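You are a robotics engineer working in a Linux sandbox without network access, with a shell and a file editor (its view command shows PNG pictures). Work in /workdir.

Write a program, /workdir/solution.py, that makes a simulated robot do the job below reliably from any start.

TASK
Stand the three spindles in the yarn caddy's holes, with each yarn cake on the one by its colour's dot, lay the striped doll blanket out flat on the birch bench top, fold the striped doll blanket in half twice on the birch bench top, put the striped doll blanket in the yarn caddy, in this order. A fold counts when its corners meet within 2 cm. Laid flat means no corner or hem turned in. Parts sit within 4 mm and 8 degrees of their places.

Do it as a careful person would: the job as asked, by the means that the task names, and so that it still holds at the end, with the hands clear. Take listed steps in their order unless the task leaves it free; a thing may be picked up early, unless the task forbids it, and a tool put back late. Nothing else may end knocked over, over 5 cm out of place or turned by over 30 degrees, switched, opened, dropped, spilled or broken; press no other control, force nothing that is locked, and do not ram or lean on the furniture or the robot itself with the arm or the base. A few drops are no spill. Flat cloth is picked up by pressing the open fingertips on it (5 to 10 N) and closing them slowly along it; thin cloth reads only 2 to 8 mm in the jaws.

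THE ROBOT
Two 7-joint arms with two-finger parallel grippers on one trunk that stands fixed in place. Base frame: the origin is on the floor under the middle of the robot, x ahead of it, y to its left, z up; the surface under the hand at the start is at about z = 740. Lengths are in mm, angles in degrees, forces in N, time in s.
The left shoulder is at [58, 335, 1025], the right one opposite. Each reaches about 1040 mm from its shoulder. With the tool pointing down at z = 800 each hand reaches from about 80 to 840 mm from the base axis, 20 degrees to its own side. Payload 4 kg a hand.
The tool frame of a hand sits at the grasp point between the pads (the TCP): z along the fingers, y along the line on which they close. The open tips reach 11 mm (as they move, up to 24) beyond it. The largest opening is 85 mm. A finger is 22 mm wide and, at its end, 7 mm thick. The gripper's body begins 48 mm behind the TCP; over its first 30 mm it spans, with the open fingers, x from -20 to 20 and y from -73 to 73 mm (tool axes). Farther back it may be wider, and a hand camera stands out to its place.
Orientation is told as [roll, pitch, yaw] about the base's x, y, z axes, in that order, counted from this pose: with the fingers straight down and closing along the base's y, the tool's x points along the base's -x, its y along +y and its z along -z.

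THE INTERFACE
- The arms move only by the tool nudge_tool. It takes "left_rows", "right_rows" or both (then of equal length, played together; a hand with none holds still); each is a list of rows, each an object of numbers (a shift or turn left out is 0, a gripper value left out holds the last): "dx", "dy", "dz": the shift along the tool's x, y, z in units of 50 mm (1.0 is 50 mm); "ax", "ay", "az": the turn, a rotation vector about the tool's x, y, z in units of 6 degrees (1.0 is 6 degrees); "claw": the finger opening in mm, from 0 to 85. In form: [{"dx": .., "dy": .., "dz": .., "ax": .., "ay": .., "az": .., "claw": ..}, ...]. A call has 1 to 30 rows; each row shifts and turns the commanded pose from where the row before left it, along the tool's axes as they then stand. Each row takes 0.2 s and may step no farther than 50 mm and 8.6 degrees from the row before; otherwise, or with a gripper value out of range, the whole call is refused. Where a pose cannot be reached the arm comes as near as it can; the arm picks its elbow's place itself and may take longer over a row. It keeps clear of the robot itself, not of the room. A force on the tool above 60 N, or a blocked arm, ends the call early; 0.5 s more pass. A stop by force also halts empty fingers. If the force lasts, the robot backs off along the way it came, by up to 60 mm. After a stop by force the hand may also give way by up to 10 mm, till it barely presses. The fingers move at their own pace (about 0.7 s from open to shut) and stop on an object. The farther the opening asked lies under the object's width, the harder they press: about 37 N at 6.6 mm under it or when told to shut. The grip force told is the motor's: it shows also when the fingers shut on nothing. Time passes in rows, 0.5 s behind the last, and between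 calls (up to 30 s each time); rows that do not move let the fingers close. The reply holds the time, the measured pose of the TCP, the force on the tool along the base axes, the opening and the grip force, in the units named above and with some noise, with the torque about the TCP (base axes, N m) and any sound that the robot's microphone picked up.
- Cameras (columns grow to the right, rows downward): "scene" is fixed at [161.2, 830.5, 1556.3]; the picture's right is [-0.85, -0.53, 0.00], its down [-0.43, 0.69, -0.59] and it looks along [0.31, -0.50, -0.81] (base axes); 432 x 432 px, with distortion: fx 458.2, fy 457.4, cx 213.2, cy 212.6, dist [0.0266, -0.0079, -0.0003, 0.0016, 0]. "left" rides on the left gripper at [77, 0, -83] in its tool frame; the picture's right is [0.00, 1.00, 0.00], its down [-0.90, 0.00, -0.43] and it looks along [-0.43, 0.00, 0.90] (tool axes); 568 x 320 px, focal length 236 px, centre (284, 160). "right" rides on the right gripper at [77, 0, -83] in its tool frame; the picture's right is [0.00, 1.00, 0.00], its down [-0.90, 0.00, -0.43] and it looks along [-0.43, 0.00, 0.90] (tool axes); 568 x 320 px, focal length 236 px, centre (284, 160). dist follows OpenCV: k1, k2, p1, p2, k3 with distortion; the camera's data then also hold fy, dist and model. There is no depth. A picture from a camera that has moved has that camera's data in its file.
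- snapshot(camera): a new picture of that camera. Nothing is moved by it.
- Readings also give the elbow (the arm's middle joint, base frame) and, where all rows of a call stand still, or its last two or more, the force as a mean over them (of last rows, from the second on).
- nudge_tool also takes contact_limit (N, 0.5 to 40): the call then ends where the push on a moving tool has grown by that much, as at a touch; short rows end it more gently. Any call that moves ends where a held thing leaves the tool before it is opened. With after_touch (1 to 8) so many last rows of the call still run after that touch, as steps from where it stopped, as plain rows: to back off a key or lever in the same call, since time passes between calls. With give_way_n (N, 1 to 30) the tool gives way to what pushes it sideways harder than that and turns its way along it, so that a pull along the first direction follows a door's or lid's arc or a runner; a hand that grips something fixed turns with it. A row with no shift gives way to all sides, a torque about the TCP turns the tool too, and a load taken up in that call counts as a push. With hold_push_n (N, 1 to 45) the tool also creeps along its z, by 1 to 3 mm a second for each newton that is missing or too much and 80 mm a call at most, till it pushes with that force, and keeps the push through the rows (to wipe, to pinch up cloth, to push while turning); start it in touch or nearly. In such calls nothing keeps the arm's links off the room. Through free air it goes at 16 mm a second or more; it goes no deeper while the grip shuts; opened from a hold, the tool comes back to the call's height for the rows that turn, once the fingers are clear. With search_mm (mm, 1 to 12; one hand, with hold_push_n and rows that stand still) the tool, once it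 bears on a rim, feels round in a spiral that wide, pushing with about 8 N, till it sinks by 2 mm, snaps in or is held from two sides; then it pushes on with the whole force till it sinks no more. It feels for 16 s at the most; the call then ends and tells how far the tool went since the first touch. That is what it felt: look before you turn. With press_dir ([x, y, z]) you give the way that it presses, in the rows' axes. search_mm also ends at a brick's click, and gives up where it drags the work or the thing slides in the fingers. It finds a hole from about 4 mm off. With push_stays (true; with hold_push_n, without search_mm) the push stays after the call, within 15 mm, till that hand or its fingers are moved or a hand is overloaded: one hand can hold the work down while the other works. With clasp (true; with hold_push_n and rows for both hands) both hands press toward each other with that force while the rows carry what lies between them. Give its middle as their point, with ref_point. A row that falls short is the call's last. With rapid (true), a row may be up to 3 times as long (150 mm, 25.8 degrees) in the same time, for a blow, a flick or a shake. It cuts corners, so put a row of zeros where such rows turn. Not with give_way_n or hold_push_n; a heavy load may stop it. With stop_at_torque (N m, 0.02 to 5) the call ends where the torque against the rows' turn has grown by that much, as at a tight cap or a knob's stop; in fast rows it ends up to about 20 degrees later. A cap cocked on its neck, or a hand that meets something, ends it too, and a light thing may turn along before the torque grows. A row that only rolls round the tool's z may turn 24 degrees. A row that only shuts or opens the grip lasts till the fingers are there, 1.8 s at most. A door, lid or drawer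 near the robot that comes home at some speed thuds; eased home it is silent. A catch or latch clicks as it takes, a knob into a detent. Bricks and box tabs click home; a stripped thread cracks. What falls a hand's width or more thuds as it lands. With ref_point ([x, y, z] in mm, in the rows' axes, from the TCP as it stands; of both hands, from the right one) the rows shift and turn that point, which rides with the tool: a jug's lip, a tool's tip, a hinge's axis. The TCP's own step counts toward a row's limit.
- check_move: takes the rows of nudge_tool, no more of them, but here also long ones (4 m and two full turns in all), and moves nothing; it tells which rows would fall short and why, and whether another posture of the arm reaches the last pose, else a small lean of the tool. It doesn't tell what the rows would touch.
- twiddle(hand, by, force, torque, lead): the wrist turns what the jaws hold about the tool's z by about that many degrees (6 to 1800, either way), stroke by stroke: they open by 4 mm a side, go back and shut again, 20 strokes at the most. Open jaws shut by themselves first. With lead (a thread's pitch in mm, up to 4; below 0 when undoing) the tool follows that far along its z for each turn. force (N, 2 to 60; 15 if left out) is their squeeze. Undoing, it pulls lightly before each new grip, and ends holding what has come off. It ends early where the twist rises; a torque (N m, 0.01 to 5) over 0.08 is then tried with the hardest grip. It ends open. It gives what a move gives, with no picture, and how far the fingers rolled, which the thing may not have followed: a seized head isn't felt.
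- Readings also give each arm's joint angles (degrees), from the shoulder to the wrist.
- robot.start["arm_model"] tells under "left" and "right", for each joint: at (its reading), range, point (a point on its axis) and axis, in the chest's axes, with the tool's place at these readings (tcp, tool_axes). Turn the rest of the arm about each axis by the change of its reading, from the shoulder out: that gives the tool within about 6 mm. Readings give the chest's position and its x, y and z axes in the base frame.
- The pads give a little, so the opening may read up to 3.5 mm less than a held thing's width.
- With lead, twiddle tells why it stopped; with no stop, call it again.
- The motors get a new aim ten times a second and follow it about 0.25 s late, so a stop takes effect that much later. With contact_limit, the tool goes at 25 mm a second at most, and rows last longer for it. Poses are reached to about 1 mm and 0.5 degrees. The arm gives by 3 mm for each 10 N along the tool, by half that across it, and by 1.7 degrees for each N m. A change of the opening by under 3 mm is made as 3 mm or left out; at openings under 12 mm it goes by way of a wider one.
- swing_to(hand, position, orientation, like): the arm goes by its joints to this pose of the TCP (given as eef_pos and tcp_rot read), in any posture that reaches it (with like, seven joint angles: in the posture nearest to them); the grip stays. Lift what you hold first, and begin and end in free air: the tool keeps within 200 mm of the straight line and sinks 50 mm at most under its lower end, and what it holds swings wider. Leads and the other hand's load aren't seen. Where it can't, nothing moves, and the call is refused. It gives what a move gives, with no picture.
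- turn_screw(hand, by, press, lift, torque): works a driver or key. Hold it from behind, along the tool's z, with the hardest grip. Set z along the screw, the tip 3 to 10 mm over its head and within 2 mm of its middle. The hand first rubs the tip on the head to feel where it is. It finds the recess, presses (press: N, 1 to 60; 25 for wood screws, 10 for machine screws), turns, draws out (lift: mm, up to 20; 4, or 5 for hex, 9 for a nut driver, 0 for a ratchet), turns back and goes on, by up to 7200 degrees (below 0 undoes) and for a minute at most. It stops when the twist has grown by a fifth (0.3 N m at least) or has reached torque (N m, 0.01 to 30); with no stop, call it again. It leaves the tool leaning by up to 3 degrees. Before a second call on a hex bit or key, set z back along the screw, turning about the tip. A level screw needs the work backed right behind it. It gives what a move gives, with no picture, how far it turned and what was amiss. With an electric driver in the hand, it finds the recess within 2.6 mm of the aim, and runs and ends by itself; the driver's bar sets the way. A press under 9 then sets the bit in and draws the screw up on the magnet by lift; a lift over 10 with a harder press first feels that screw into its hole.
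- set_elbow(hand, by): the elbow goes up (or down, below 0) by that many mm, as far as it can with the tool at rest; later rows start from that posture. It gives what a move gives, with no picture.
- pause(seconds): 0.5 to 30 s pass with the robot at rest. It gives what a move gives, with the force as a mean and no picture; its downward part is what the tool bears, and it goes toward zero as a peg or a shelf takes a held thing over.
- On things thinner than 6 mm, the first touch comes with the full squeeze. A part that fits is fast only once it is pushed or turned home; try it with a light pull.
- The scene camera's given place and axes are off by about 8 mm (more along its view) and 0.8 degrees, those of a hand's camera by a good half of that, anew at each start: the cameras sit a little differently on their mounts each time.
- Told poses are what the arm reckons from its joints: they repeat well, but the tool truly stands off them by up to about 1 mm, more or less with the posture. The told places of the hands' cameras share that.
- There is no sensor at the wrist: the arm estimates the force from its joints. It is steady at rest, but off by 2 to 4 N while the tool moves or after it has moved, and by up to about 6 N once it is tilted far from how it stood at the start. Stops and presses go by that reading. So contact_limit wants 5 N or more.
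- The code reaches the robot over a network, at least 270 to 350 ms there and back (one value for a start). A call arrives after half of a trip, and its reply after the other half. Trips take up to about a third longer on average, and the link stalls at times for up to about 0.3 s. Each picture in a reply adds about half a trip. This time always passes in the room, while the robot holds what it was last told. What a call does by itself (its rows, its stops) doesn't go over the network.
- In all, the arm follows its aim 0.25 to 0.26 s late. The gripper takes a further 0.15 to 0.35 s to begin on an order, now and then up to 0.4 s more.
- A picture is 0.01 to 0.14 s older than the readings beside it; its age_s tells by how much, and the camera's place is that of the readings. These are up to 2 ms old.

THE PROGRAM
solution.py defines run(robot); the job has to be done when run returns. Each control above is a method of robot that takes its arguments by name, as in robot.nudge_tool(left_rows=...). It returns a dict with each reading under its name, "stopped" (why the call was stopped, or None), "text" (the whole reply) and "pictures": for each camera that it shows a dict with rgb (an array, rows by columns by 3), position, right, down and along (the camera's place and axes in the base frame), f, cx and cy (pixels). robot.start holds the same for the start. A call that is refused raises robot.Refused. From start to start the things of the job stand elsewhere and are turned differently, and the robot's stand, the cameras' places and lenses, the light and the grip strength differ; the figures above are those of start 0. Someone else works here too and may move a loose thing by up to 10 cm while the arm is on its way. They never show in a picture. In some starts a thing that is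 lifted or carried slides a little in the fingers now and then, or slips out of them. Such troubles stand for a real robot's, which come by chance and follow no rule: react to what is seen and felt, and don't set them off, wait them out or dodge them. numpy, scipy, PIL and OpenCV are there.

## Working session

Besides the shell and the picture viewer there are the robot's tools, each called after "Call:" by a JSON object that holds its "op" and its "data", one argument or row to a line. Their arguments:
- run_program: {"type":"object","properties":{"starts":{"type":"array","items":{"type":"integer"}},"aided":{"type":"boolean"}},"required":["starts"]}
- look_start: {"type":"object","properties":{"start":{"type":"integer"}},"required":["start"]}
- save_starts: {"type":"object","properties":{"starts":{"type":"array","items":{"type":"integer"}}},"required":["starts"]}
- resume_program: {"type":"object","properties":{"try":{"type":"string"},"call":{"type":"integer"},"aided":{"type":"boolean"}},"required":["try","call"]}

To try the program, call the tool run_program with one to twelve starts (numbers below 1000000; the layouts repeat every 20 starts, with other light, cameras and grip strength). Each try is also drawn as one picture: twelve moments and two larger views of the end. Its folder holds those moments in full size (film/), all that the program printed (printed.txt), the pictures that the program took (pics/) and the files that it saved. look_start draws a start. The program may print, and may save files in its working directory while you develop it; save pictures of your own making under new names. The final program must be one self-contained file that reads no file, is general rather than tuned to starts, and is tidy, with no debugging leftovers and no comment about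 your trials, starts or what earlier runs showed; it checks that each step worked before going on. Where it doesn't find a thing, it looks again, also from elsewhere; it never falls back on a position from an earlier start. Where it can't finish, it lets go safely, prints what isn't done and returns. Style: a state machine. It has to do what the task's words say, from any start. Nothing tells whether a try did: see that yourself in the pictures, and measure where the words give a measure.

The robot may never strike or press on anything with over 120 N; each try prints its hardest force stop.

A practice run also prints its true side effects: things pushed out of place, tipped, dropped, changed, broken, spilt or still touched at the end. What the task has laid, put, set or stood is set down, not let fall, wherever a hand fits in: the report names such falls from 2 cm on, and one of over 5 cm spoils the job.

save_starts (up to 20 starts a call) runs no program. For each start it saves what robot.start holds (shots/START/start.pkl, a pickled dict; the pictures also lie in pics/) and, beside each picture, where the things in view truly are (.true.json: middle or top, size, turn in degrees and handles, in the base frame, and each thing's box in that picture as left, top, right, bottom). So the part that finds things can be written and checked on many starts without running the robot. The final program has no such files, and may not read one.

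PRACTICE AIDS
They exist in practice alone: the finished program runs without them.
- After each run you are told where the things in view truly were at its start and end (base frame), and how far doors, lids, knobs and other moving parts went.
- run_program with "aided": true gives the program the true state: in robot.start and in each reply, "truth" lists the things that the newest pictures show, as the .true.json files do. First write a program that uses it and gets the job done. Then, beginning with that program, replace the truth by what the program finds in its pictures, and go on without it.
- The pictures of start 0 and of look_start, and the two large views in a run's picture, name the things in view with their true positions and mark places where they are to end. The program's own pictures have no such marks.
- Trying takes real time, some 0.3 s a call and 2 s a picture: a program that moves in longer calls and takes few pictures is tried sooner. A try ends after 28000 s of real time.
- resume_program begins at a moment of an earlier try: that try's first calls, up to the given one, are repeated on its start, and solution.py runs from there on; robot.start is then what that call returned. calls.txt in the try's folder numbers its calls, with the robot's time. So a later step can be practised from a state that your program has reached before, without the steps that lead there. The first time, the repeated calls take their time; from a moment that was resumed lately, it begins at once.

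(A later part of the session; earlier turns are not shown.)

Call:
{"op": "run_program", "data": {
  "starts": [1,2,3,5,6,7,8,10,11,12,13,17],
  "aided": true
}}

```text
start 1: the program ran to its end; ended at 208 s after 83 calls; force stops 0; side effects: none; picture: runs/023_start1/film.png
truly, at the start (base frame, mm): caddy spindle middle [575.0, 413.0, 752.0], turned 64.0 degrees; yarn cake middle [518.0, 508.0, 766.0], turned -116.0 degrees; caddy spindle middle [602.0, 467.0, 752.0], turned 64.0 degrees; yarn cake middle [554.0, 580.0, 766.0], turned -116.0 degrees; caddy spindle middle [629.0, 520.0, 752.0], turned 64.0 degrees; yarn cake middle [483.0, 437.0, 766.0], turned -116.0 degrees; striped doll blanket middle [397.0, 121.0, 765.0], its own corners [[412.0, 102.0, 743.0], [412.0, 210.0, 743.0], [352.0, 186.0, 758.0], [327.0, -6.0, 743.0]], 26% lying open; birch bench top top [585.0, 405.0, 740.0], turned -90.0 degrees; yarn caddy top [562.0, 487.0, 746.0], turned 64.0 degrees; yarn caddy middle [523.0, 506.0, 756.0], turned 64.0 degrees; orange jumper middle [613.0, -187.0, 769.0], its own corners (two of the hem, then the upper outer ends) [[719.0, -194.0, 744.0], [515.0, -257.0, 743.0], [559.0, -198.0, 743.0], [610.0, -136.0, 743.0]], the middle of its top edge [644.0, -241.0, 741.0], 17% lying open
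truly, at the end (base frame, mm): caddy spindle middle [575.0, 413.0, 752.0], turned 64.0 degrees; yarn cake middle [518.0, 508.0, 766.0], turned -116.0 degrees; caddy spindle middle [602.0, 467.0, 752.0], turned 64.0 degrees; yarn cake middle [554.0, 580.0, 766.0], turned -116.0 degrees; caddy spindle middle [629.0, 520.0, 752.0], turned 64.0 degrees; yarn cake middle [483.0, 437.0, 766.0], turned -116.0 degrees; striped doll blanket middle [409.0, -1.0, 754.0], its own corners [[347.0, -57.0, 743.0], [338.0, -67.0, 757.0], [344.0, -83.0, 748.0], [340.0, -67.0, 748.0]], 27% lying open; birch bench top top [585.0, 405.0, 740.0], turned -90.0 degrees; yarn caddy top [562.0, 487.0, 746.0], turned 64.0 degrees; orange jumper middle [613.0, -187.0, 769.0], its own corners (two of the hem, then the upper outer ends) [[719.0, -194.0, 744.0], [515.0, -257.0, 743.0], [559.0, -198.0, 743.0], [610.0, -136.0, 743.0]], the middle of its top edge [644.0, -241.0, 741.0], 17% lying open

start 2: the program ran to its end; ended at 320 s after 117 calls; force stops 0; side effects: jumper was pushed out of place; picture: runs/023_start2/film.png
truly, at the start (base frame, mm): caddy spindle middle [598.0, 674.0, 752.0], turned 156.0 degrees; yarn cake middle [505.0, 614.0, 766.0], turned -24.0 degrees; caddy spindle middle [543.0, 699.0, 752.0], turned 156.0 degrees; yarn cake middle [432.0, 647.0, 766.0], turned -24.0 degrees; caddy spindle middle [489.0, 724.0, 752.0], turned 156.0 degrees; yarn cake middle [578.0, 581.0, 766.0], turned -24.0 degrees; striped doll blanket middle [447.0, 171.0, 765.0], its own corners [[462.0, 152.0, 743.0], [462.0, 260.0, 743.0], [402.0, 236.0, 758.0], [377.0, 44.0, 743.0]], 26% lying open; birch bench top top [635.0, 455.0, 740.0], turned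 -90.0 degrees; yarn caddy top [525.0, 658.0, 746.0], turned 156.0 degrees; yarn caddy middle [507.0, 618.0, 756.0], turned 156.0 degrees
truly, at the end (base frame, mm): caddy spindle middle [598.0, 674.0, 752.0], turned 156.0 degrees; yarn cake middle [505.0, 614.0, 766.0], turned -24.0 degrees; caddy spindle middle [543.0, 699.0, 752.0], turned 156.0 degrees; yarn cake middle [432.0, 647.0, 766.0], turned -24.0 degrees; caddy spindle middle [489.0, 724.0, 752.0], turned 156.0 degrees; yarn cake middle [578.0, 581.0, 766.0], turned -24.0 degrees; striped doll blanket middle [498.0, 67.0, 753.0], its own corners [[644.0, -75.0, 770.0], [675.0, 193.0, 743.0], [337.0, 207.0, 743.0], [338.0, -72.0, 744.0]], 96% lying open; birch bench top top [635.0, 455.0, 740.0], turned -90.0 degrees; yarn caddy top [525.0, 658.0, 746.0], turned 156.0 degrees; orange jumper middle [518.0, -34.0, 755.0], its own corners (two of the hem, then the upper outer ends) [[417.0, -33.0, 743.0], [591.0, -68.0, 745.0], [373.0, -57.0, 743.0], [501.0, 38.0, 751.0]], the middle of its top edge [453.0, -5.0, 770.0], 26% lying open; low basket middle [792.0, -348.0, 770.0], turned -95.0 degrees; yarn caddy middle [507.0, 618.0, 756.0], turned 156.0 degrees

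start 3: the program ran to its end; ended at 300 s after 116 calls; force stops 0; side effects: none; picture: runs/023_start3/film.png
truly, at the start (base frame, mm): caddy spindle middle [554.0, 400.0, 752.0], turned 108.0 degrees; yarn cake middle [446.0, 428.0, 766.0], turned -72.0 degrees; caddy spindle middle [535.0, 457.0, 752.0], turned 108.0 degrees; yarn cake middle [422.0, 505.0, 766.0], turned -72.0 degrees; caddy spindle middle [517.0, 514.0, 752.0], turned 108.0 degrees; yarn cake middle [471.0, 352.0, 766.0], turned -72.0 degrees; striped doll blanket middle [397.0, 20.0, 765.0], its own corners [[412.0, 1.0, 743.0], [412.0, 110.0, 743.0], [352.0, 86.0, 758.0], [327.0, -106.0, 743.0]], 26% lying open; birch bench top top [585.0, 305.0, 740.0], turned -90.0 degrees; yarn caddy top [493.0, 444.0, 746.0], turned 108.0 degrees; yarn caddy middle [451.0, 430.0, 756.0], turned 108.0 degrees
truly, at the end (base frame, mm): caddy spindle middle [554.0, 400.0, 752.0], turned 108.0 degrees; yarn cake middle [446.0, 428.0, 766.0], turned -72.0 degrees; caddy spindle middle [535.0, 457.0, 752.0], turned 108.0 degrees; yarn cake middle [422.0, 505.0, 766.0], turned -72.0 degrees; caddy spindle middle [517.0, 514.0, 752.0], turned 108.0 degrees; yarn cake middle [471.0, 352.0, 766.0], turned -72.0 degrees; striped doll blanket middle [428.0, 4.0, 752.0], its own corners [[348.0, -63.0, 748.0], [347.0, -65.0, 753.0], [353.0, -56.0, 760.0], [343.0, -54.0, 743.0]], 27% lying open; birch bench top top [585.0, 305.0, 740.0], turned -90.0 degrees; yarn caddy top [493.0, 444.0, 746.0], turned 108.0 degrees; orange jumper middle [613.0, -287.0, 769.0], its own corners (two of the hem, then the upper outer ends) [[719.0, -294.0, 744.0], [515.0, -358.0, 743.0], [559.0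, -298.0, 743.0], [610.0, -236.0, 743.0]], the middle of its top edge [644.0, -342.0, 741.0], 17% lying open

start 5: the program ran to its end; ended at 307 s after 125 calls; force stops 0; side effects: none; picture: runs/023_start5/film.png
truly, at the start (base frame, mm): caddy spindle middle [504.0, 314.0, 752.0], turned 67.0 degrees; yarn cake middle [441.0, 406.0, 766.0], turned -113.0 degrees; caddy spindle middle [527.0, 369.0, 752.0], turned 67.0 degrees; yarn cake middle [473.0, 480.0, 766.0], turned -113.0 degrees; caddy spindle middle [551.0, 425.0, 752.0], turned 67.0 degrees; yarn cake middle [410.0, 333.0, 766.0], turned -113.0 degrees; striped doll blanket middle [397.0, 21.0, 765.0], its own corners [[412.0, 2.0, 743.0], [412.0, 110.0, 743.0], [352.0, 86.0, 758.0], [327.0, -106.0, 743.0]], 26% lying open; birch bench top top [585.0, 305.0, 740.0], turned -90.0 degrees; yarn caddy top [486.0, 387.0, 746.0], turned 67.0 degrees; yarn caddy middle [446.0, 404.0, 756.0], turned 67.0 degrees; orange jumper middle [613.0, -287.0, 769.0], its own corners (two of the hem, then the upper outer ends) [[719.0, -294.0, 744.0], [515.0, -357.0, 743.0], [559.0, -298.0, 743.0], [610.0, -236.0, 743.0]], the middle of its top edge [644.0, -341.0, 741.0], 17% lying open
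truly, at the end (base frame, mm): caddy spindle middle [504.0, 314.0, 752.0], turned 67.0 degrees; yarn cake middle [441.0, 406.0, 766.0], turned -113.0 degrees; caddy spindle middle [527.0, 369.0, 752.0], turned 67.0 degrees; yarn cake middle [473.0, 480.0, 766.0], turned -113.0 degrees; caddy spindle middle [551.0, 425.0, 752.0], turned 67.0 degrees; yarn cake middle [410.0, 333.0, 766.0], turned -113.0 degrees; striped doll blanket middle [516.0, 29.0, 743.0], its own corners [[352.0, -116.0, 743.0], [389.0, 157.0, 743.0], [681.0, 171.0, 743.0], [690.0, -102.0, 745.0]], 99% lying open; birch bench top top [585.0, 305.0, 740.0], turned -90.0 degrees; yarn caddy middle [446.0, 404.0, 756.0], turned 67.0 degrees

start 6: the program ran to its end; ended at 280 s after 115 calls; force stops 0; side effects: none; picture: runs/023_start6/film.png
truly, at the start (base frame, mm): caddy spindle middle [526.0, 688.0, 752.0], turned 163.0 degrees; yarn cake middle [441.0, 616.0, 766.0], turned -17.0 degrees; caddy spindle middle [469.0, 706.0, 752.0], turned 163.0 degrees; yarn cake middle [365.0, 640.0, 766.0], turned -17.0 degrees; caddy spindle middle [412.0, 723.0, 752.0], turned 163.0 degrees; yarn cake middle [518.0, 593.0, 766.0], turned -17.0 degrees; striped doll blanket middle [447.0, 171.0, 765.0], its own corners [[462.0, 152.0, 743.0], [462.0, 260.0, 743.0], [402.0, 236.0, 758.0], [377.0, 44.0, 743.0]], 26% lying open; birch bench top top [635.0, 455.0, 740.0], turned -90.0 degrees; yarn caddy top [456.0, 663.0, 746.0], turned 163.0 degrees; yarn caddy middle [443.0, 621.0, 756.0], turned 163.0 degrees; orange jumper middle [663.0, -137.0, 769.0], its own corners (two of the hem, then the upper outer ends) [[769.0, -144.0, 744.0], [565.0, -207.0, 743.0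], [609.0, -148.0, 743.0], [660.0, -86.0, 743.0]], the middle of its top edge [694.0, -191.0, 741.0], 17% lying open
truly, at the end (base frame, mm): caddy spindle middle [526.0, 688.0, 752.0], turned 163.0 degrees; caddy spindle middle [469.0, 706.0, 752.0], turned 163.0 degrees; caddy spindle middle [412.0, 723.0, 752.0], turned 163.0 degrees; striped doll blanket middle [481.0, 163.0, 752.0], its own corners [[624.0, 67.0, 743.0], [601.0, 132.0, 742.0], [354.0, 136.0, 744.0], [323.0, 172.0, 743.0]], 44% lying open; orange jumper middle [663.0, -137.0, 768.0], its own corners (two of the hem, then the upper outer ends) [[769.0, -144.0, 744.0], [565.0, -207.0, 743.0], [609.0, -148.0, 743.0], [660.0, -86.0, 743.0]], the middle of its top edge [694.0, -191.0, 741.0], 17% lying open

start 7: the program ran to its end; ended at 305 s after 124 calls; force stops 0; side effects: none; picture: runs/023_start7/film.png
truly, at the start (base frame, mm): caddy spindle middle [519.0, 712.0, 752.0], turned -158.0 degrees; yarn cake middle [499.0, 603.0, 766.0], turned 22.0 degrees; caddy spindle middle [463.0, 689.0, 752.0], turned -158.0 degrees; yarn cake middle [425.0, 572.0, 766.0], turned 22.0 degrees; caddy spindle middle [408.0, 666.0, 752.0], turned -158.0 degrees; yarn cake middle [573.0, 633.0, 766.0], turned 22.0 degrees; striped doll blanket middle [447.0, 171.0, 765.0], its own corners [[462.0, 152.0, 743.0], [462.0, 260.0, 743.0], [402.0, 236.0, 758.0], [377.0, 44.0, 743.0]], 26% lying open; birch bench top top [635.0, 455.0, 740.0], turned -90.0 degrees; yarn caddy top [480.0, 648.0, 746.0], turned -158.0 degrees; yarn caddy middle [497.0, 607.0, 756.0], turned -158.0 degrees; orange jumper middle [663.0, -137.0, 769.0], its own corners (two of the hem, then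 the upper outer ends) [[769.0, -144.0, 744.0], [565.0, -207.0, 743.0], [609.0, -148.0, 743.0], [660.0, -86.0, 743.0]], the middle of its top edge [694.0, -191.0, 741.0], 17% lying open
truly, at the end (base frame, mm): caddy spindle middle [519.0, 712.0, 752.0], turned -158.0 degrees; yarn cake middle [499.0, 603.0, 766.0], turned 22.0 degrees; caddy spindle middle [463.0, 689.0, 752.0], turned -158.0 degrees; yarn cake middle [425.0, 572.0, 766.0], turned 22.0 degrees; caddy spindle middle [408.0, 666.0, 752.0], turned -158.0 degrees; yarn cake middle [573.0, 633.0, 766.0], turned 22.0 degrees; striped doll blanket middle [528.0, 69.0, 743.0], its own corners [[371.0, -84.0, 743.0], [349.0, 193.0, 743.0], [684.0, 223.0, 743.0], [700.0, -41.0, 773.0]], 100% lying open; yarn caddy top [480.0, 648.0, 746.0], turned -158.0 degrees; orange jumper middle [663.0, -137.0, 768.0], its own corners (two of the hem, then the upper outer ends) [[769.0, -144.0, 744.0], [565.0, -207.0, 743.0], [609.0, -148.0, 743.0], [660.0, -86.0, 743.0]], the middle of its top edge [694.0, -191.0, 741.0], 17% lying open; low basket middle [758.0, -335.0, 770.0], turned -91.0 degrees; yarn caddy middle [497.0, 607.0, 756.0], turned -158.0 degrees

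start 8: the program ran to its end; ended at 321 s after 131 calls; force stops 0; side effects: none; picture: runs/023_start8/film.png
truly, at the start (base frame, mm): caddy spindle middle [578.0, 372.0, 752.0], turned 93.0 degrees; yarn cake middle [482.0, 428.0, 766.0], turned -87.0 degrees; caddy spindle middle [575.0, 432.0, 752.0], turned 93.0 degrees; yarn cake middle [478.0, 508.0, 766.0], turned -87.0 degrees; caddy spindle middle [573.0, 492.0, 752.0], turned 93.0 degrees; yarn cake middle [486.0, 348.0, 766.0], turned -87.0 degrees; striped doll blanket middle [397.0, 20.0, 765.0], its own corners [[412.0, 1.0, 743.0], [412.0, 110.0, 743.0], [352.0, 86.0, 758.0], [327.0, -106.0, 743.0]], 26% lying open; birch bench top top [585.0, 305.0, 740.0], turned -90.0 degrees; yarn caddy top [531.0, 430.0, 746.0], turned 93.0 degrees; yarn caddy middle [487.0, 428.0, 756.0], turned 93.0 degrees
truly, at the end (base frame, mm): yarn cake middle [482.0, 428.0, 766.0], turned -87.0 degrees; yarn cake middle [478.0, 508.0, 766.0], turned -87.0 degrees; caddy spindle middle [573.0, 492.0, 752.0], turned 93.0 degrees; striped doll blanket middle [516.0, 56.0, 743.0], its own corners [[378.0, -86.0, 743.0], [376.0, 192.0, 743.0], [681.0, 192.0, 743.0], [686.0, -77.0, 743.0]], 96% lying open; birch bench top top [585.0, 305.0, 740.0], turned -90.0 degrees; orange jumper middle [613.0, -287.0, 769.0], its own corners (two of the hem, then the upper outer ends) [[719.0, -294.0, 744.0], [515.0, -358.0, 743.0], [559.0, -298.0, 743.0], [610.0, -236.0, 743.0]], the middle of its top edge [644.0, -342.0, 741.0], 17% lying open; yarn caddy middle [487.0, 428.0, 756.0], turned 93.0 degrees

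start 10: the program ran to its end; ended at 266 s after 109 calls; force stops 0; side effects: none; picture: runs/023_start10/film.png
truly, at the start (base frame, mm): caddy spindle middle [451.0, 552.0, 752.0], turned -132.0 degrees; yarn cake middle [481.0, 445.0, 766.0], turned 48.0 degrees; caddy spindle middle [411.0, 507.0, 752.0], turned -132.0 degrees; yarn cake middle [427.0, 385.0, 766.0], turned 48.0 degrees; caddy spindle middle [371.0, 462.0, 752.0], turned -132.0 degrees; yarn cake middle [534.0, 504.0, 766.0], turned 48.0 degrees; striped doll blanket middle [447.0, 20.0, 765.0], its own corners [[462.0, 1.0, 743.0], [462.0, 110.0, 743.0], [402.0, 86.0, 758.0], [377.0, -106.0, 743.0]], 26% lying open; birch bench top top [635.0, 305.0, 740.0], turned -90.0 degrees; yarn caddy top [444.0, 477.0, 746.0], turned -132.0 degrees; yarn caddy middle [477.0, 448.0, 756.0], turned -132.0 degrees
truly, at the end (base frame, mm): caddy spindle middle [451.0, 552.0, 752.0], turned -132.0 degrees; yarn cake middle [481.0, 445.0, 766.0], turned 48.0 degrees; caddy spindle middle [411.0, 507.0, 752.0], turned -132.0 degrees; yarn cake middle [427.0, 385.0, 766.0], turned 48.0 degrees; caddy spindle middle [371.0, 462.0, 752.0], turned -132.0 degrees; yarn cake middle [534.0, 504.0, 766.0], turned 48.0 degrees; striped doll blanket middle [475.0, 87.0, 751.0], its own corners [[318.0, 116.0, 744.0], [420.0, 55.0, 770.0], [692.0, 61.0, 743.0], [462.0, 131.0, 756.0]], 48% lying open; yarn caddy top [444.0, 477.0, 746.0], turned -132.0 degrees; orange jumper middle [663.0, -287.0, 769.0], its own corners (two of the hem, then the upper outer ends) [[769.0, -294.0, 744.0], [565.0, -358.0, 743.0], [609.0, -298.0, 743.0], [660.0, -236.0, 743.0]], the middle of its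 top edge [694.0, -342.0, 741.0], 17% lying open; yarn caddy middle [477.0, 448.0, 756.0], turned -132.0 degrees

start 11: the program ran to its end; ended at 182 s after 81 calls; force stops 0; side effects: none; picture: runs/023_start11/film.png
truly, at the start (base frame, mm): caddy spindle middle [301.0, 485.0, 752.0], turned -90.0 degrees; yarn cake middle [395.0, 425.0, 766.0], turned 90.0 degrees; caddy spindle middle [301.0, 425.0, 752.0], turned -90.0 degrees; yarn cake middle [395.0, 345.0, 766.0], turned 90.0 degrees; caddy spindle middle [301.0, 365.0, 752.0], turned -90.0 degrees; yarn cake middle [395.0, 505.0, 766.0], turned 90.0 degrees; striped doll blanket middle [397.0, 20.0, 765.0], its own corners [[412.0, 1.0, 743.0], [412.0, 110.0, 743.0], [352.0, 86.0, 758.0], [327.0, -106.0, 743.0]], 26% lying open; birch bench top top [585.0, 305.0, 740.0], turned -90.0 degrees; yarn caddy top [346.0, 425.0, 746.0], turned -90.0 degrees; yarn caddy middle [390.0, 425.0, 756.0], turned -90.0 degrees
truly, at the end (base frame, mm): caddy spindle middle [301.0, 485.0, 752.0], turned -90.0 degrees; yarn cake middle [395.0, 425.0, 766.0], turned 90.0 degrees; caddy spindle middle [301.0, 425.0, 752.0], turned -90.0 degrees; yarn cake middle [395.0, 345.0, 766.0], turned 90.0 degrees; caddy spindle middle [301.0, 365.0, 752.0], turned -90.0 degrees; yarn cake middle [395.0, 505.0, 766.0], turned 90.0 degrees; striped doll blanket middle [418.0, -31.0, 755.0], its own corners [[374.0, -95.0, 743.0], [349.0, -92.0, 772.0], [357.0, -101.0, 753.0], [371.0, -95.0, 748.0]], 25% lying open; birch bench top top [585.0, 305.0, 740.0], turned -90.0 degrees; yarn caddy top [346.0, 425.0, 746.0], turned -90.0 degrees; orange jumper middle [613.0, -287.0, 769.0], its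 own corners (two of the hem, then the upper outer ends) [[719.0, -294.0, 744.0], [515.0, -358.0, 743.0], [559.0, -298.0, 743.0], [610.0, -236.0, 743.0]], the middle of its top edge [644.0, -342.0, 741.0], 17% lying open

start 12: the program ran to its end; ended at 316 s after 130 calls; force stops 0; side effects: none; picture: runs/023_start12/film.png
truly, at the start (base frame, mm): caddy spindle middle [380.0, 419.0, 752.0], turned 31.0 degrees; yarn cake middle [382.0, 530.0, 766.0], turned -149.0 degrees; caddy spindle middle [431.0, 450.0, 752.0], turned 31.0 degrees; yarn cake middle [451.0, 572.0, 766.0], turned -149.0 degrees; caddy spindle middle [482.0, 482.0, 752.0], turned 31.0 degrees; yarn cake middle [314.0, 489.0, 766.0], turned -149.0 degrees; striped doll blanket middle [397.0, 170.0, 765.0], its own corners [[412.0, 151.0, 743.0], [412.0, 260.0, 743.0], [352.0, 236.0, 758.0], [327.0, 44.0, 743.0]], 26% lying open; birch bench top top [585.0, 455.0, 740.0], turned -90.0 degrees; yarn caddy top [408.0, 488.0, 746.0], turned 31.0 degrees; yarn caddy middle [385.0, 526.0, 756.0], turned 31.0 degrees; orange jumper middle [613.0, -137.0, 769.0], its own corners (two of the hem, then the upper outer ends) [[719.0, -144.0, 744.0], [515.0, -208.0, 743.0], [559.0, -148.0, 743.0], [610.0, -86.0, 743.0]], the middle of its top edge [644.0, -192.0, 741.0], 17% lying open
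truly, at the end (base frame, mm): caddy spindle middle [380.0, 419.0, 752.0], turned 31.0 degrees; yarn cake middle [382.0, 530.0, 766.0], turned -149.0 degrees; caddy spindle middle [431.0, 450.0, 752.0], turned 31.0 degrees; yarn cake middle [451.0, 572.0, 766.0], turned -149.0 degrees; caddy spindle middle [482.0, 482.0, 752.0], turned 31.0 degrees; yarn cake middle [314.0, 489.0, 766.0], turned -149.0 degrees; striped doll blanket middle [496.0, 83.0, 743.0], its own corners [[649.0, -55.0, 766.0], [672.0, 210.0, 743.0], [335.0, 230.0, 746.0], [321.0, -47.0, 743.0]], 100% lying open; birch bench top top [585.0, 455.0, 740.0], turned -90.0 degrees; yarn caddy top [408.0, 488.0, 746.0], turned 31.0 degrees; orange jumper middle [613.0, -137.0, 768.0], its own corners (two of the hem, then the upper outer ends) [[719.0, -144.0, 744.0], [515.0, -208.0, 743.0], [559.0, -148.0, 743.0], [610.0, -86.0, 743.0]], the middle of its top edge [644.0, -192.0, 741.0], 17% lying open; low basket middle [733.0, -347.0, 770.0], turned -96.0 degrees

start 13: the program ran to its end; ended at 221 s after 95 calls; force stops 0; side effects: none; picture: runs/023_start13/film.png
truly, at the start (base frame, mm): caddy spindle middle [399.0, 452.0, 752.0], turned -19.0 degrees; yarn cake middle [486.0, 522.0, 766.0], turned 161.0 degrees; caddy spindle middle [456.0, 433.0, 752.0], turned -19.0 degrees; yarn cake middle [561.0, 496.0, 766.0], turned 161.0 degrees; caddy spindle middle [512.0, 414.0, 752.0], turned -19.0 degrees; yarn cake middle [410.0, 547.0, 766.0], turned 161.0 degrees; striped doll blanket middle [447.0, 170.0, 765.0], its own corners [[462.0, 151.0, 743.0], [462.0, 260.0, 743.0], [402.0, 236.0, 758.0], [377.0, 44.0, 743.0]], 26% lying open; birch bench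 top top [635.0, 455.0, 740.0], turned -90.0 degrees; yarn caddy top [470.0, 475.0, 746.0], turned -19.0 degrees; yarn caddy middle [484.0, 517.0, 756.0], turned -19.0 degrees; orange jumper middle [663.0, -137.0, 769.0], its own corners (two of the hem, then the upper outer ends) [[769.0, -144.0, 744.0], [565.0, -208.0, 743.0], [609.0, -148.0, 743.0], [660.0, -86.0, 743.0]], the middle of its top edge [694.0, -192.0, 741.0], 17% lying open
truly, at the end (base frame, mm): caddy spindle middle [399.0, 452.0, 752.0], turned -19.0 degrees; yarn cake middle [486.0, 522.0, 766.0], turned 161.0 degrees; caddy spindle middle [456.0, 433.0, 752.0], turned -19.0 degrees; yarn cake middle [561.0, 496.0, 766.0], turned 161.0 degrees; caddy spindle middle [512.0, 414.0, 752.0], turned -19.0 degrees; yarn cake middle [410.0, 547.0, 766.0], turned 161.0 degrees; striped doll blanket middle [404.0, 48.0, 758.0], its own corners [[355.0, -18.0, 743.0], [341.0, -16.0, 756.0], [347.0, -30.0, 748.0], [348.0, -29.0, 743.0]], 23% lying open; birch bench top top [635.0, 455.0, 740.0], turned -90.0 degrees; yarn caddy top [470.0, 475.0, 746.0], turned -19.0 degrees

start 17: the program ran to its end; ended at 287 s after 119 calls; force stops 0; side effects: none; picture: runs/023_start17/film.png
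truly, at the start (base frame, mm): caddy spindle middle [385.0, 475.0, 752.0], turned -21.0 degrees; yarn cake middle [474.0, 542.0, 766.0], turned 159.0 degrees; caddy spindle middle [441.0, 454.0, 752.0], turned -21.0 degrees; yarn cake middle [548.0, 514.0, 766.0], turned 159.0 degrees; caddy spindle middle [497.0, 433.0, 752.0], turned -21.0 degrees; yarn cake middle [399.0, 570.0, 766.0], turned 159.0 degrees; striped doll blanket middle [397.0, 171.0, 765.0], its own corners [[412.0, 152.0, 743.0], [412.0, 260.0, 743.0], [352.0, 236.0, 758.0], [327.0, 44.0, 743.0]], 26% lying open; birch bench top top [585.0, 455.0, 740.0], turned -90.0 degrees; yarn caddy top [456.0, 496.0, 746.0], turned -21.0 degrees; yarn caddy middle [472.0, 537.0, 756.0], turned -21.0 degrees; orange jumper middle [613.0, -137.0, 769.0], its own corners (two of the hem, then the upper outer ends) [[719.0, -144.0, 744.0], [515.0, -207.0, 743.0], [559.0, -148.0, 743.0], [610.0, -86.0, 743.0]], the middle of its top edge [644.0, -191.0, 741.0], 17% lying open
truly, at the end (base frame, mm): caddy spindle middle [385.0, 475.0, 752.0], turned -21.0 degrees; yarn cake middle [474.0, 542.0, 766.0], turned 159.0 degrees; caddy spindle middle [441.0, 454.0, 752.0], turned -21.0 degrees; yarn cake middle [548.0, 514.0, 766.0], turned 159.0 degrees; caddy spindle middle [497.0, 433.0, 752.0], turned -21.0 degrees; yarn cake middle [399.0, 570.0, 766.0], turned 159.0 degrees; striped doll blanket middle [436.0, 14.0, 754.0], its own corners [[372.0, -36.0, 742.0], [354.0, -41.0, 771.0], [357.0, -46.0, 764.0], [361.0, -50.0, 758.0]], 26% lying open; birch bench top top [585.0, 455.0, 740.0], turned -90.0 degrees; yarn caddy top [456.0, 496.0, 746.0], turned -21.0 degrees; low basket middle [618.0,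 -345.0, 770.0], turned -87.0 degrees; orange jumper middle [614.0, -136.0, 768.0], its own corners (two of the hem, then the upper outer ends) [[719.0, -144.0, 744.0], [515.0, -207.0, 743.0], [559.0, -147.0, 742.0], [611.0, -86.0, 743.0]], the middle of its top edge [644.0, -191.0, 741.0], 17% lying open
```

```bash
cd /workdir; ls; ls src dev; wc -l src/*.py; ls runs | tail -30
```

```text
__pycache__
dev
pics
runs
shots
solution.py
src
start0
tmp
dev:
armdata.py
base0.py
base1.py
bl.py
brief.sh
cl.py
e2.py
e3.py
e4.py
e5.py
e6.py
e7.py
g1.py
g2.py
kin.py
last.sh
lay.py
lg.sh
mk.sh
mont.py
mont2.py
off.py
r1.py
r2.py
r3.py
stack.py

src:
a_core.py
b_view.py
c_parts.py
d_caddy.py
e_cloth.py
f_blanket.py
z_dev.py
  325 src/a_core.py
  261 src/b_view.py
  134 src/c_parts.py
  248 src/d_caddy.py
  117 src/e_cloth.py
  215 src/f_blanket.py
   46 src/z_dev.py
 1346 total
018_start17
019_start0
019_start14
019_start18
019_start3
019_start4
019_start9
020_start17
021_start17
021_start3
022_start0
022_start12
022_start14
022_start15
022_start17
022_start3
022_start4
022_start9
023_start1
023_start10
023_start11
023_start12
023_start13
023_start17
023_start2
023_start3
023_start5
023_start6
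023_start7
023_start8
```

```bash
cd /workdir; cat src/a_core.py
```

```text
"""Set up the yarn caddy, then spread, fold and stow the doll blanket.

Lengths are in mm and angles in degrees, in the robot's base frame.  A pose is
[x, y, z, heading, tilt, roll]: the heading is the side on which the hand's camera
sits, the tilt swings the fingers from straight down toward the heading, and the
roll swings them to the left of it.
"""
import itertools
import math

import cv2
import numpy as np
from scipy import ndimage
from scipy.optimize import least_squares
from scipy.spatial.transform import Rotation

HANDS = ('left', 'right')
BENCH = 740.0
SHORT = 'out of reach'
UP = np.array([0.0, 0.0, 1.0])
FINGERS_DOWN = np.diag([1.0, -1.0, -1.0])
TOLD_ZERO = np.diag([-1.0, 1.0, -1.0])
WRIST_BEHIND_TCP = 310.0
CAMERA_PLACE = np.array([77.0, 0.0, -83.0])
CAMERA_AXES = np.array([[0.0, 1.0, 0.0], [-0.9026, 0.0, -0.4305], [-0.4305, 0.0, 0.9026]]).T


class Setback(Exception):
    """A step has not worked; the job looks again and goes on from what it finds."""


# ---------------------------------------------------------------- geometry

def norm(vector):
    return float(np.linalg.norm(vector))


def unit(vector):
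    return np.asarray(vector, float) / norm(vector)


def toward(angle):
    return np.array([math.cos(math.radians(angle)), math.sin(math.radians(angle))])


def bearing(vector):
    return math.degrees(math.atan2(vector[1], vector[0]))


def left_of(vector):
    return np.array([-vector[1], vector[0]])


def wrap(angle):
    return (angle + 180.0) % 360.0 - 180.0


def at(point, z):
    return np.array([point[0], point[1], z], float)


def pose(place, heading, tilt=0.0, roll=0.0):
    return np.array([*place, heading, tilt, roll], float)


def shifted(old, by):
    return old + np.r_[by, 0.0, 0.0, 0.0]


def at_height(old, z):
    return np.r_[old[:2], z, old[3:]]


def axes_of(tool):
    return Rotation.from_euler('ZXY', [tool[3], tool[5], -tool[4]], degrees=True).as_matrix() @ FINGERS_DOWN


def pose_from(place, axes):
    heading, roll, tilt = Rotation.from_matrix(axes @ FINGERS_DOWN).as_euler('ZXY', degrees=True)
    return pose(place, heading, -tilt, roll)


def holding(offset, place, heading, tilt=0.0, roll=0.0):
    """The pose that brings a point, given in the tool's frame, to a place."""
    turned = pose(place, heading, tilt, roll)
    return shifted(turned, -axes_of(turned) @ offset)


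def tip_reach(opening):
    """How far the fingertips stand beyond the TCP."""
    return float(np.interp(opening, [0, 20, 40, 50, 60, 70, 85], [24, 23.7, 22, 20.5, 18.5, 16, 11]))


def gap_to_segment(points, start, end):
    along = end - start
    share = np.clip((points - start) @ along / max(along @ along, 1e-9), 0, 1)
    return np.linalg.norm(points - start - share[..., None] * along, axis=-1)


def hand_clearance(tool, opening, points):
    """The least distance from the hand, taken as a set of boxes, to some points; below zero where it covers one."""
    inner, tip = opening / 2, tip_reach(opening)
    boxes = np.array([(-11, 11, inner, inner + 9, tip - 38, tip),          # pads
                      (-17, 17, inner, inner + 34, tip - 65, tip - 38),    # knuckles
                      (-20, 20, 0, 68, -85, -42),                          # links
                      (-53, 40, 0, 30, -125, -75),                         # palm
                      (40, 98, 0, 18, -115, -74),                          # camera
                      (-42, 82, 0, 46, -170, -115),
                      (-46, 46, 0, 46, -330, -170)], float)                # wrist
    local = (points - tool[:3]) @ axes_of(tool)
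    local[:, 1] = abs(local[:, 1])
    outside = np.maximum(boxes[:, None, 0::2] - local, local - boxes[:, None, 1::2])
    return float((np.linalg.norm(np.maximum(outside, 0), axis=-1) + np.minimum(outside.max(-1), 0)).min())


# ---------------------------------------------------------------- the arms

class Chain:
    """Kinematics of one arm, from the model that the robot tells."""

    def __init__(self, model, chest):
        self.at = np.array(model['at'], float)
        self.low, self.high = np.array(model['range'], float).T
        self.point = np.array(model['point'], float) + chest
        self.axis = np.array([unit(axis) for axis in model['axis']])
        self.cross = [np.cross(np.eye(3), axis) for axis in self.axis]
        self.tcp = np.array(model['tcp'], float) + chest
        self.tool = np.array(model['tool_axes'], float).T
        self.base = self.point[0, :2]

    def forward(self, joints):
        turn, shift = np.eye(3), np.zeros(3)
        points, axes = [], []
        for point, axis, cross, angle in zip(self.point, self.axis, self.cross, np.radians(joints - self.at)):
            points.append(turn @ point + shift)
            axes.append(turn @ axis)
            own = np.eye(3) + math.sin(angle) * cross + (1 - math.cos(angle)) * cross @ cross
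            shift = shift + turn @ (point - own @ point)
            turn = turn @ own
        return turn @ self.tcp + shift, turn @ self.tool, np.array(points), np.array(axes)

    def wrist(self, tool):
        """Where the wrist stands, seen from above and from the arm's base."""
        return (tool[:3] - WRIST_BEHIND_TCP * axes_of(tool)[:, 2])[:2] - self.base

    def twist(self, tool):
        """The heading counted from straight outward; the last joint ends near half a turn."""
        return tool[3] - bearing(self.wrist(tool))

    def solve(self, tool):
        """Joint angles for a pose, with the elbow high and clear of the limits; None if there are none."""
        wanted = axes_of(tool)
        mirror = math.copysign(1, self.base[1])
        joints = np.array([-bearing(self.wrist(tool)), 25, 0, 95, 0, 60, -mirror * wrap(self.twist(tool))])
        joints = np.clip(joints, self.low + 10, self.high - 10)
        for count in range(40):
            place, now, points, axes = self.forward(joints)
            error = np.r_[(tool[:3] - place) / 300, Rotation.from_matrix(wanted @ now.T).as_rotvec()]
            jacobian = np.vstack([np.cross(axes, place - points).T / 300, axes.T])
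            inverse = jacobian.T @ np.linalg.inv(jacobian @ jacobian.T + 1e-3 * np.eye(6))
            step = inverse @ error
            if count < 32:
                wish = 0.6 * (np.maximum(self.low + 15 - joints, 0) - np.maximum(joints - self.high + 15, 0))
                wish[2] -= 0.5 * joints[2]
                step += (np.eye(7) - inverse @ jacobian) @ np.radians(wish)
            step *= min(1, 0.5 / (np.abs(step).max() + 1e-9))
            joints = np.clip(joints + np.degrees(step), self.low, self.high)
            if np.abs(step).max() < 5e-3 and np.abs(error).max() < 3e-3:
                break
        return joints if np.abs(error).max() < 5e-3 else None

    def ease(self, tool):
        """Degrees to spare at the tightest joint; below zero where the pose is out of reach."""
        joints = self.solve(tool)
        if joints is None:
            return -30.0
        spare = np.minimum(joints - self.low, self.high - joints)
        spare[3] = min(spare[3], joints[3] - 15)
        spare[5] = min(spare[5], joints[5] - 5)
        return float(min(spare.min(), 40 - abs(joints[2]) / 2))


class Body:
    """Moves the hands by absolute poses and keeps the newest reading."""

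    def __init__(self, robot):
        self.robot = robot
        self.reading = robot.start
        chest = np.array(robot.start['chest position'], float)
        self.chain = {hand: Chain(robot.start['arm_model'][hand], chest) for hand in HANDS}
        self.aim = {hand: self.unwound(hand, self.measured(hand)) for hand in HANDS}

    def told(self, hand, name):
        return np.array(self.reading[f'{hand}_{name}'], float)

    def opening(self, hand):
        return float(self.told(hand, 'opening'))

    def measured(self, hand):
        axes = Rotation.from_euler('xyz', self.told(hand, 'tcp_rot'), degrees=True).as_matrix() @ TOLD_ZERO
        return pose_from(self.told(hand, 'eef_pos'), axes)

    def unwound(self, hand, tool):
        """The same pose, its heading counted so that the wrist need not pass its end."""
        twist = self.chain[hand].twist(tool)
        return tool + np.array([0, 0, 0, wrap(twist) - twist, 0, 0])

    def follow(self, hand):
        """Take the measured pose as the commanded one."""
        now = self.measured(hand)
        now[3] = self.aim[hand][3] + wrap(now[3] - self.aim[hand][3])
        self.aim[hand] = now

    def move(self, ways, pace=40.0, **options):
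        """Lead hands through lists of poses, each with an opening as its seventh number if that changes.

        Returns why the robot stopped early, or None.
        """
        rows = {hand: [] for hand in ways}
        for stops in zip(*ways.values()):
            legs = {}
            for hand, stop in zip(ways, stops):
                legs[hand] = np.array(stop[:6]) - self.aim[hand]
                legs[hand][3] = wrap(legs[hand][3])
            count = max(1, *(math.ceil(max(norm(leg[:3]) / pace, norm(leg[3:]) / 7.5)) for leg in legs.values()))
            for (hand, leg), stop in zip(legs.items(), stops):
                for _ in range(count):
                    rows[hand].append(row_between(self.aim[hand], self.aim[hand] + leg / count, *stop[6:]))
                    self.aim[hand] = self.aim[hand] + leg / count
        stopped = None
        for first in range(0, len(rows[hand]), 30):
            self.reading = self.robot.nudge_tool(**{f'{hand}_rows': rows[hand][first:first + 30] for hand in ways},
                                                 **options)
            stopped = self.reading['stopped'] or (SHORT if SHORT in self.reading['text'] else None)
            if stopped:
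                for hand in ways:
                    self.follow(hand)
                break
        return stopped

    def go(self, hand, *stops, **options):
        """Move one hand through free air."""
        self.go_both({hand: stops}, **options)

    def go_both(self, ways, **options):
        stopped = self.move(ways, **options)
        if stopped:
            raise Setback(f'a move ended early: {stopped}')

    def grip(self, opening, *hands):
        self.move({hand: [np.r_[self.aim[hand], opening]] for hand in hands})

    def route(self, hand, goal, height, start=None):
        """A way up to a height, round the arm's base and the wrist's end, and down to the goal."""
        chain, start = self.chain[hand], self.aim[hand] if start is None else start
        twists = chain.twist(start), wrap(chain.twist(goal))
        turn = twists[1] - twists[0]
        if abs(twists[1]) > 172 and abs(turn) > 180:
            turn = wrap(turn)
        ends = [np.array([norm(chain.wrist(tool)), bearing(chain.wrist(tool)), max(tool[2], height), *tool[4:6]])
                for tool in (start, goal)]
        count = max(1, math.ceil(max(norm(goal[:2] - start[:2]) / 80, abs(turn) / 15, abs(goal[4] - start[4]) / 15)))
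        way = [at_height(start, height)] if start[2] < height else []
        for share in np.linspace(0, 1, count + 1)[1:]:
            radius, side, z, tilt, roll = ends[0] + share * (ends[1] - ends[0])
            tool = pose([0, 0, z], side + twists[0] + share * turn, tilt, roll)
            tool[:2] = chain.base + radius * toward(side) + WRIST_BEHIND_TCP * axes_of(tool)[:2, 2]
            way.append(tool)
        return way + ([goal[:6]] if goal[2] < height else [])

    def travel(self, hand, goal, height=900.0, opening=None):
        """Cross the bench at a height; where the arm gets stuck on the way, it goes by its joints instead."""
        way = self.route(hand, goal, height)
        stopped = self.move({hand: way if opening is None else [np.r_[stop, opening] for stop in way]})
        if stopped == SHORT:
            self.move({hand: [at_height(self.aim[hand], max(self.aim[hand][2], height + 60))]})
            self.swing(hand, at_height(goal, max(goal[2], height + 60)))
            self.go(hand, goal)
        elif stopped:
            raise Setback(f'a move ended early: {stopped}')
        self.raise_elbow(hand)

    def swing(self, hand, goal):
        joints = self.chain[hand].solve(goal)
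        if joints is None:
            raise Setback('a pose is out of reach')
        turn = Rotation.from_matrix(axes_of(goal) @ TOLD_ZERO).as_euler('xyz', degrees=True)
        try:
            self.reading = self.robot.swing_to(hand=hand, position=goal[:3].tolist(), orientation=turn.tolist(),
                                               like=joints.tolist())
        except self.robot.Refused as refusal:
            raise Setback(f'the arm finds no way: {refusal}')
        self.aim[hand] = self.unwound(hand, self.measured(hand) if self.reading['stopped'] else goal)

    def raise_elbow(self, hand):
        """Bring an elbow that has drifted aside back up."""
        joints = self.chain[hand].solve(self.aim[hand])
        if joints is not None:
            rise = self.chain[hand].forward(joints)[2][3, 2] - self.told(hand, 'elbow')[2]
            if rise > 60:
                self.reading = self.robot.set_elbow(hand=hand, by=float(rise - 10))

    def park(self, hand):
        """Bring a hand up in front of its own arm's base, out of the other's way."""
        place = at(self.chain[hand].base + [270, 0], 1080)
        if norm(self.aim[hand][:3] - place) > 20:
            self.travel(hand, pose(place, 0), opening=85)

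    def route_ease(self, hand, start, goal, height):
        return min(self.chain[hand].ease(tool) for tool in self.route(hand, goal, height, start)[::-2])

    def settle(self, hand, goal):
        """Take out what the arm has missed of a pose."""
        self.follow(hand)
        self.go(hand, goal)


def row_between(start, end, opening=None):
    axes = axes_of(start)
    shift = axes.T @ (end[:3] - start[:3]) / 50
    turn = Rotation.from_matrix(axes.T @ axes_of(end)).as_rotvec(degrees=True) / 6
    row = dict(zip(('dx', 'dy', 'dz', 'ax', 'ay', 'az'), np.r_[shift, turn].tolist()))
    return row if opening is None else dict(row, claw=float(opening))
```

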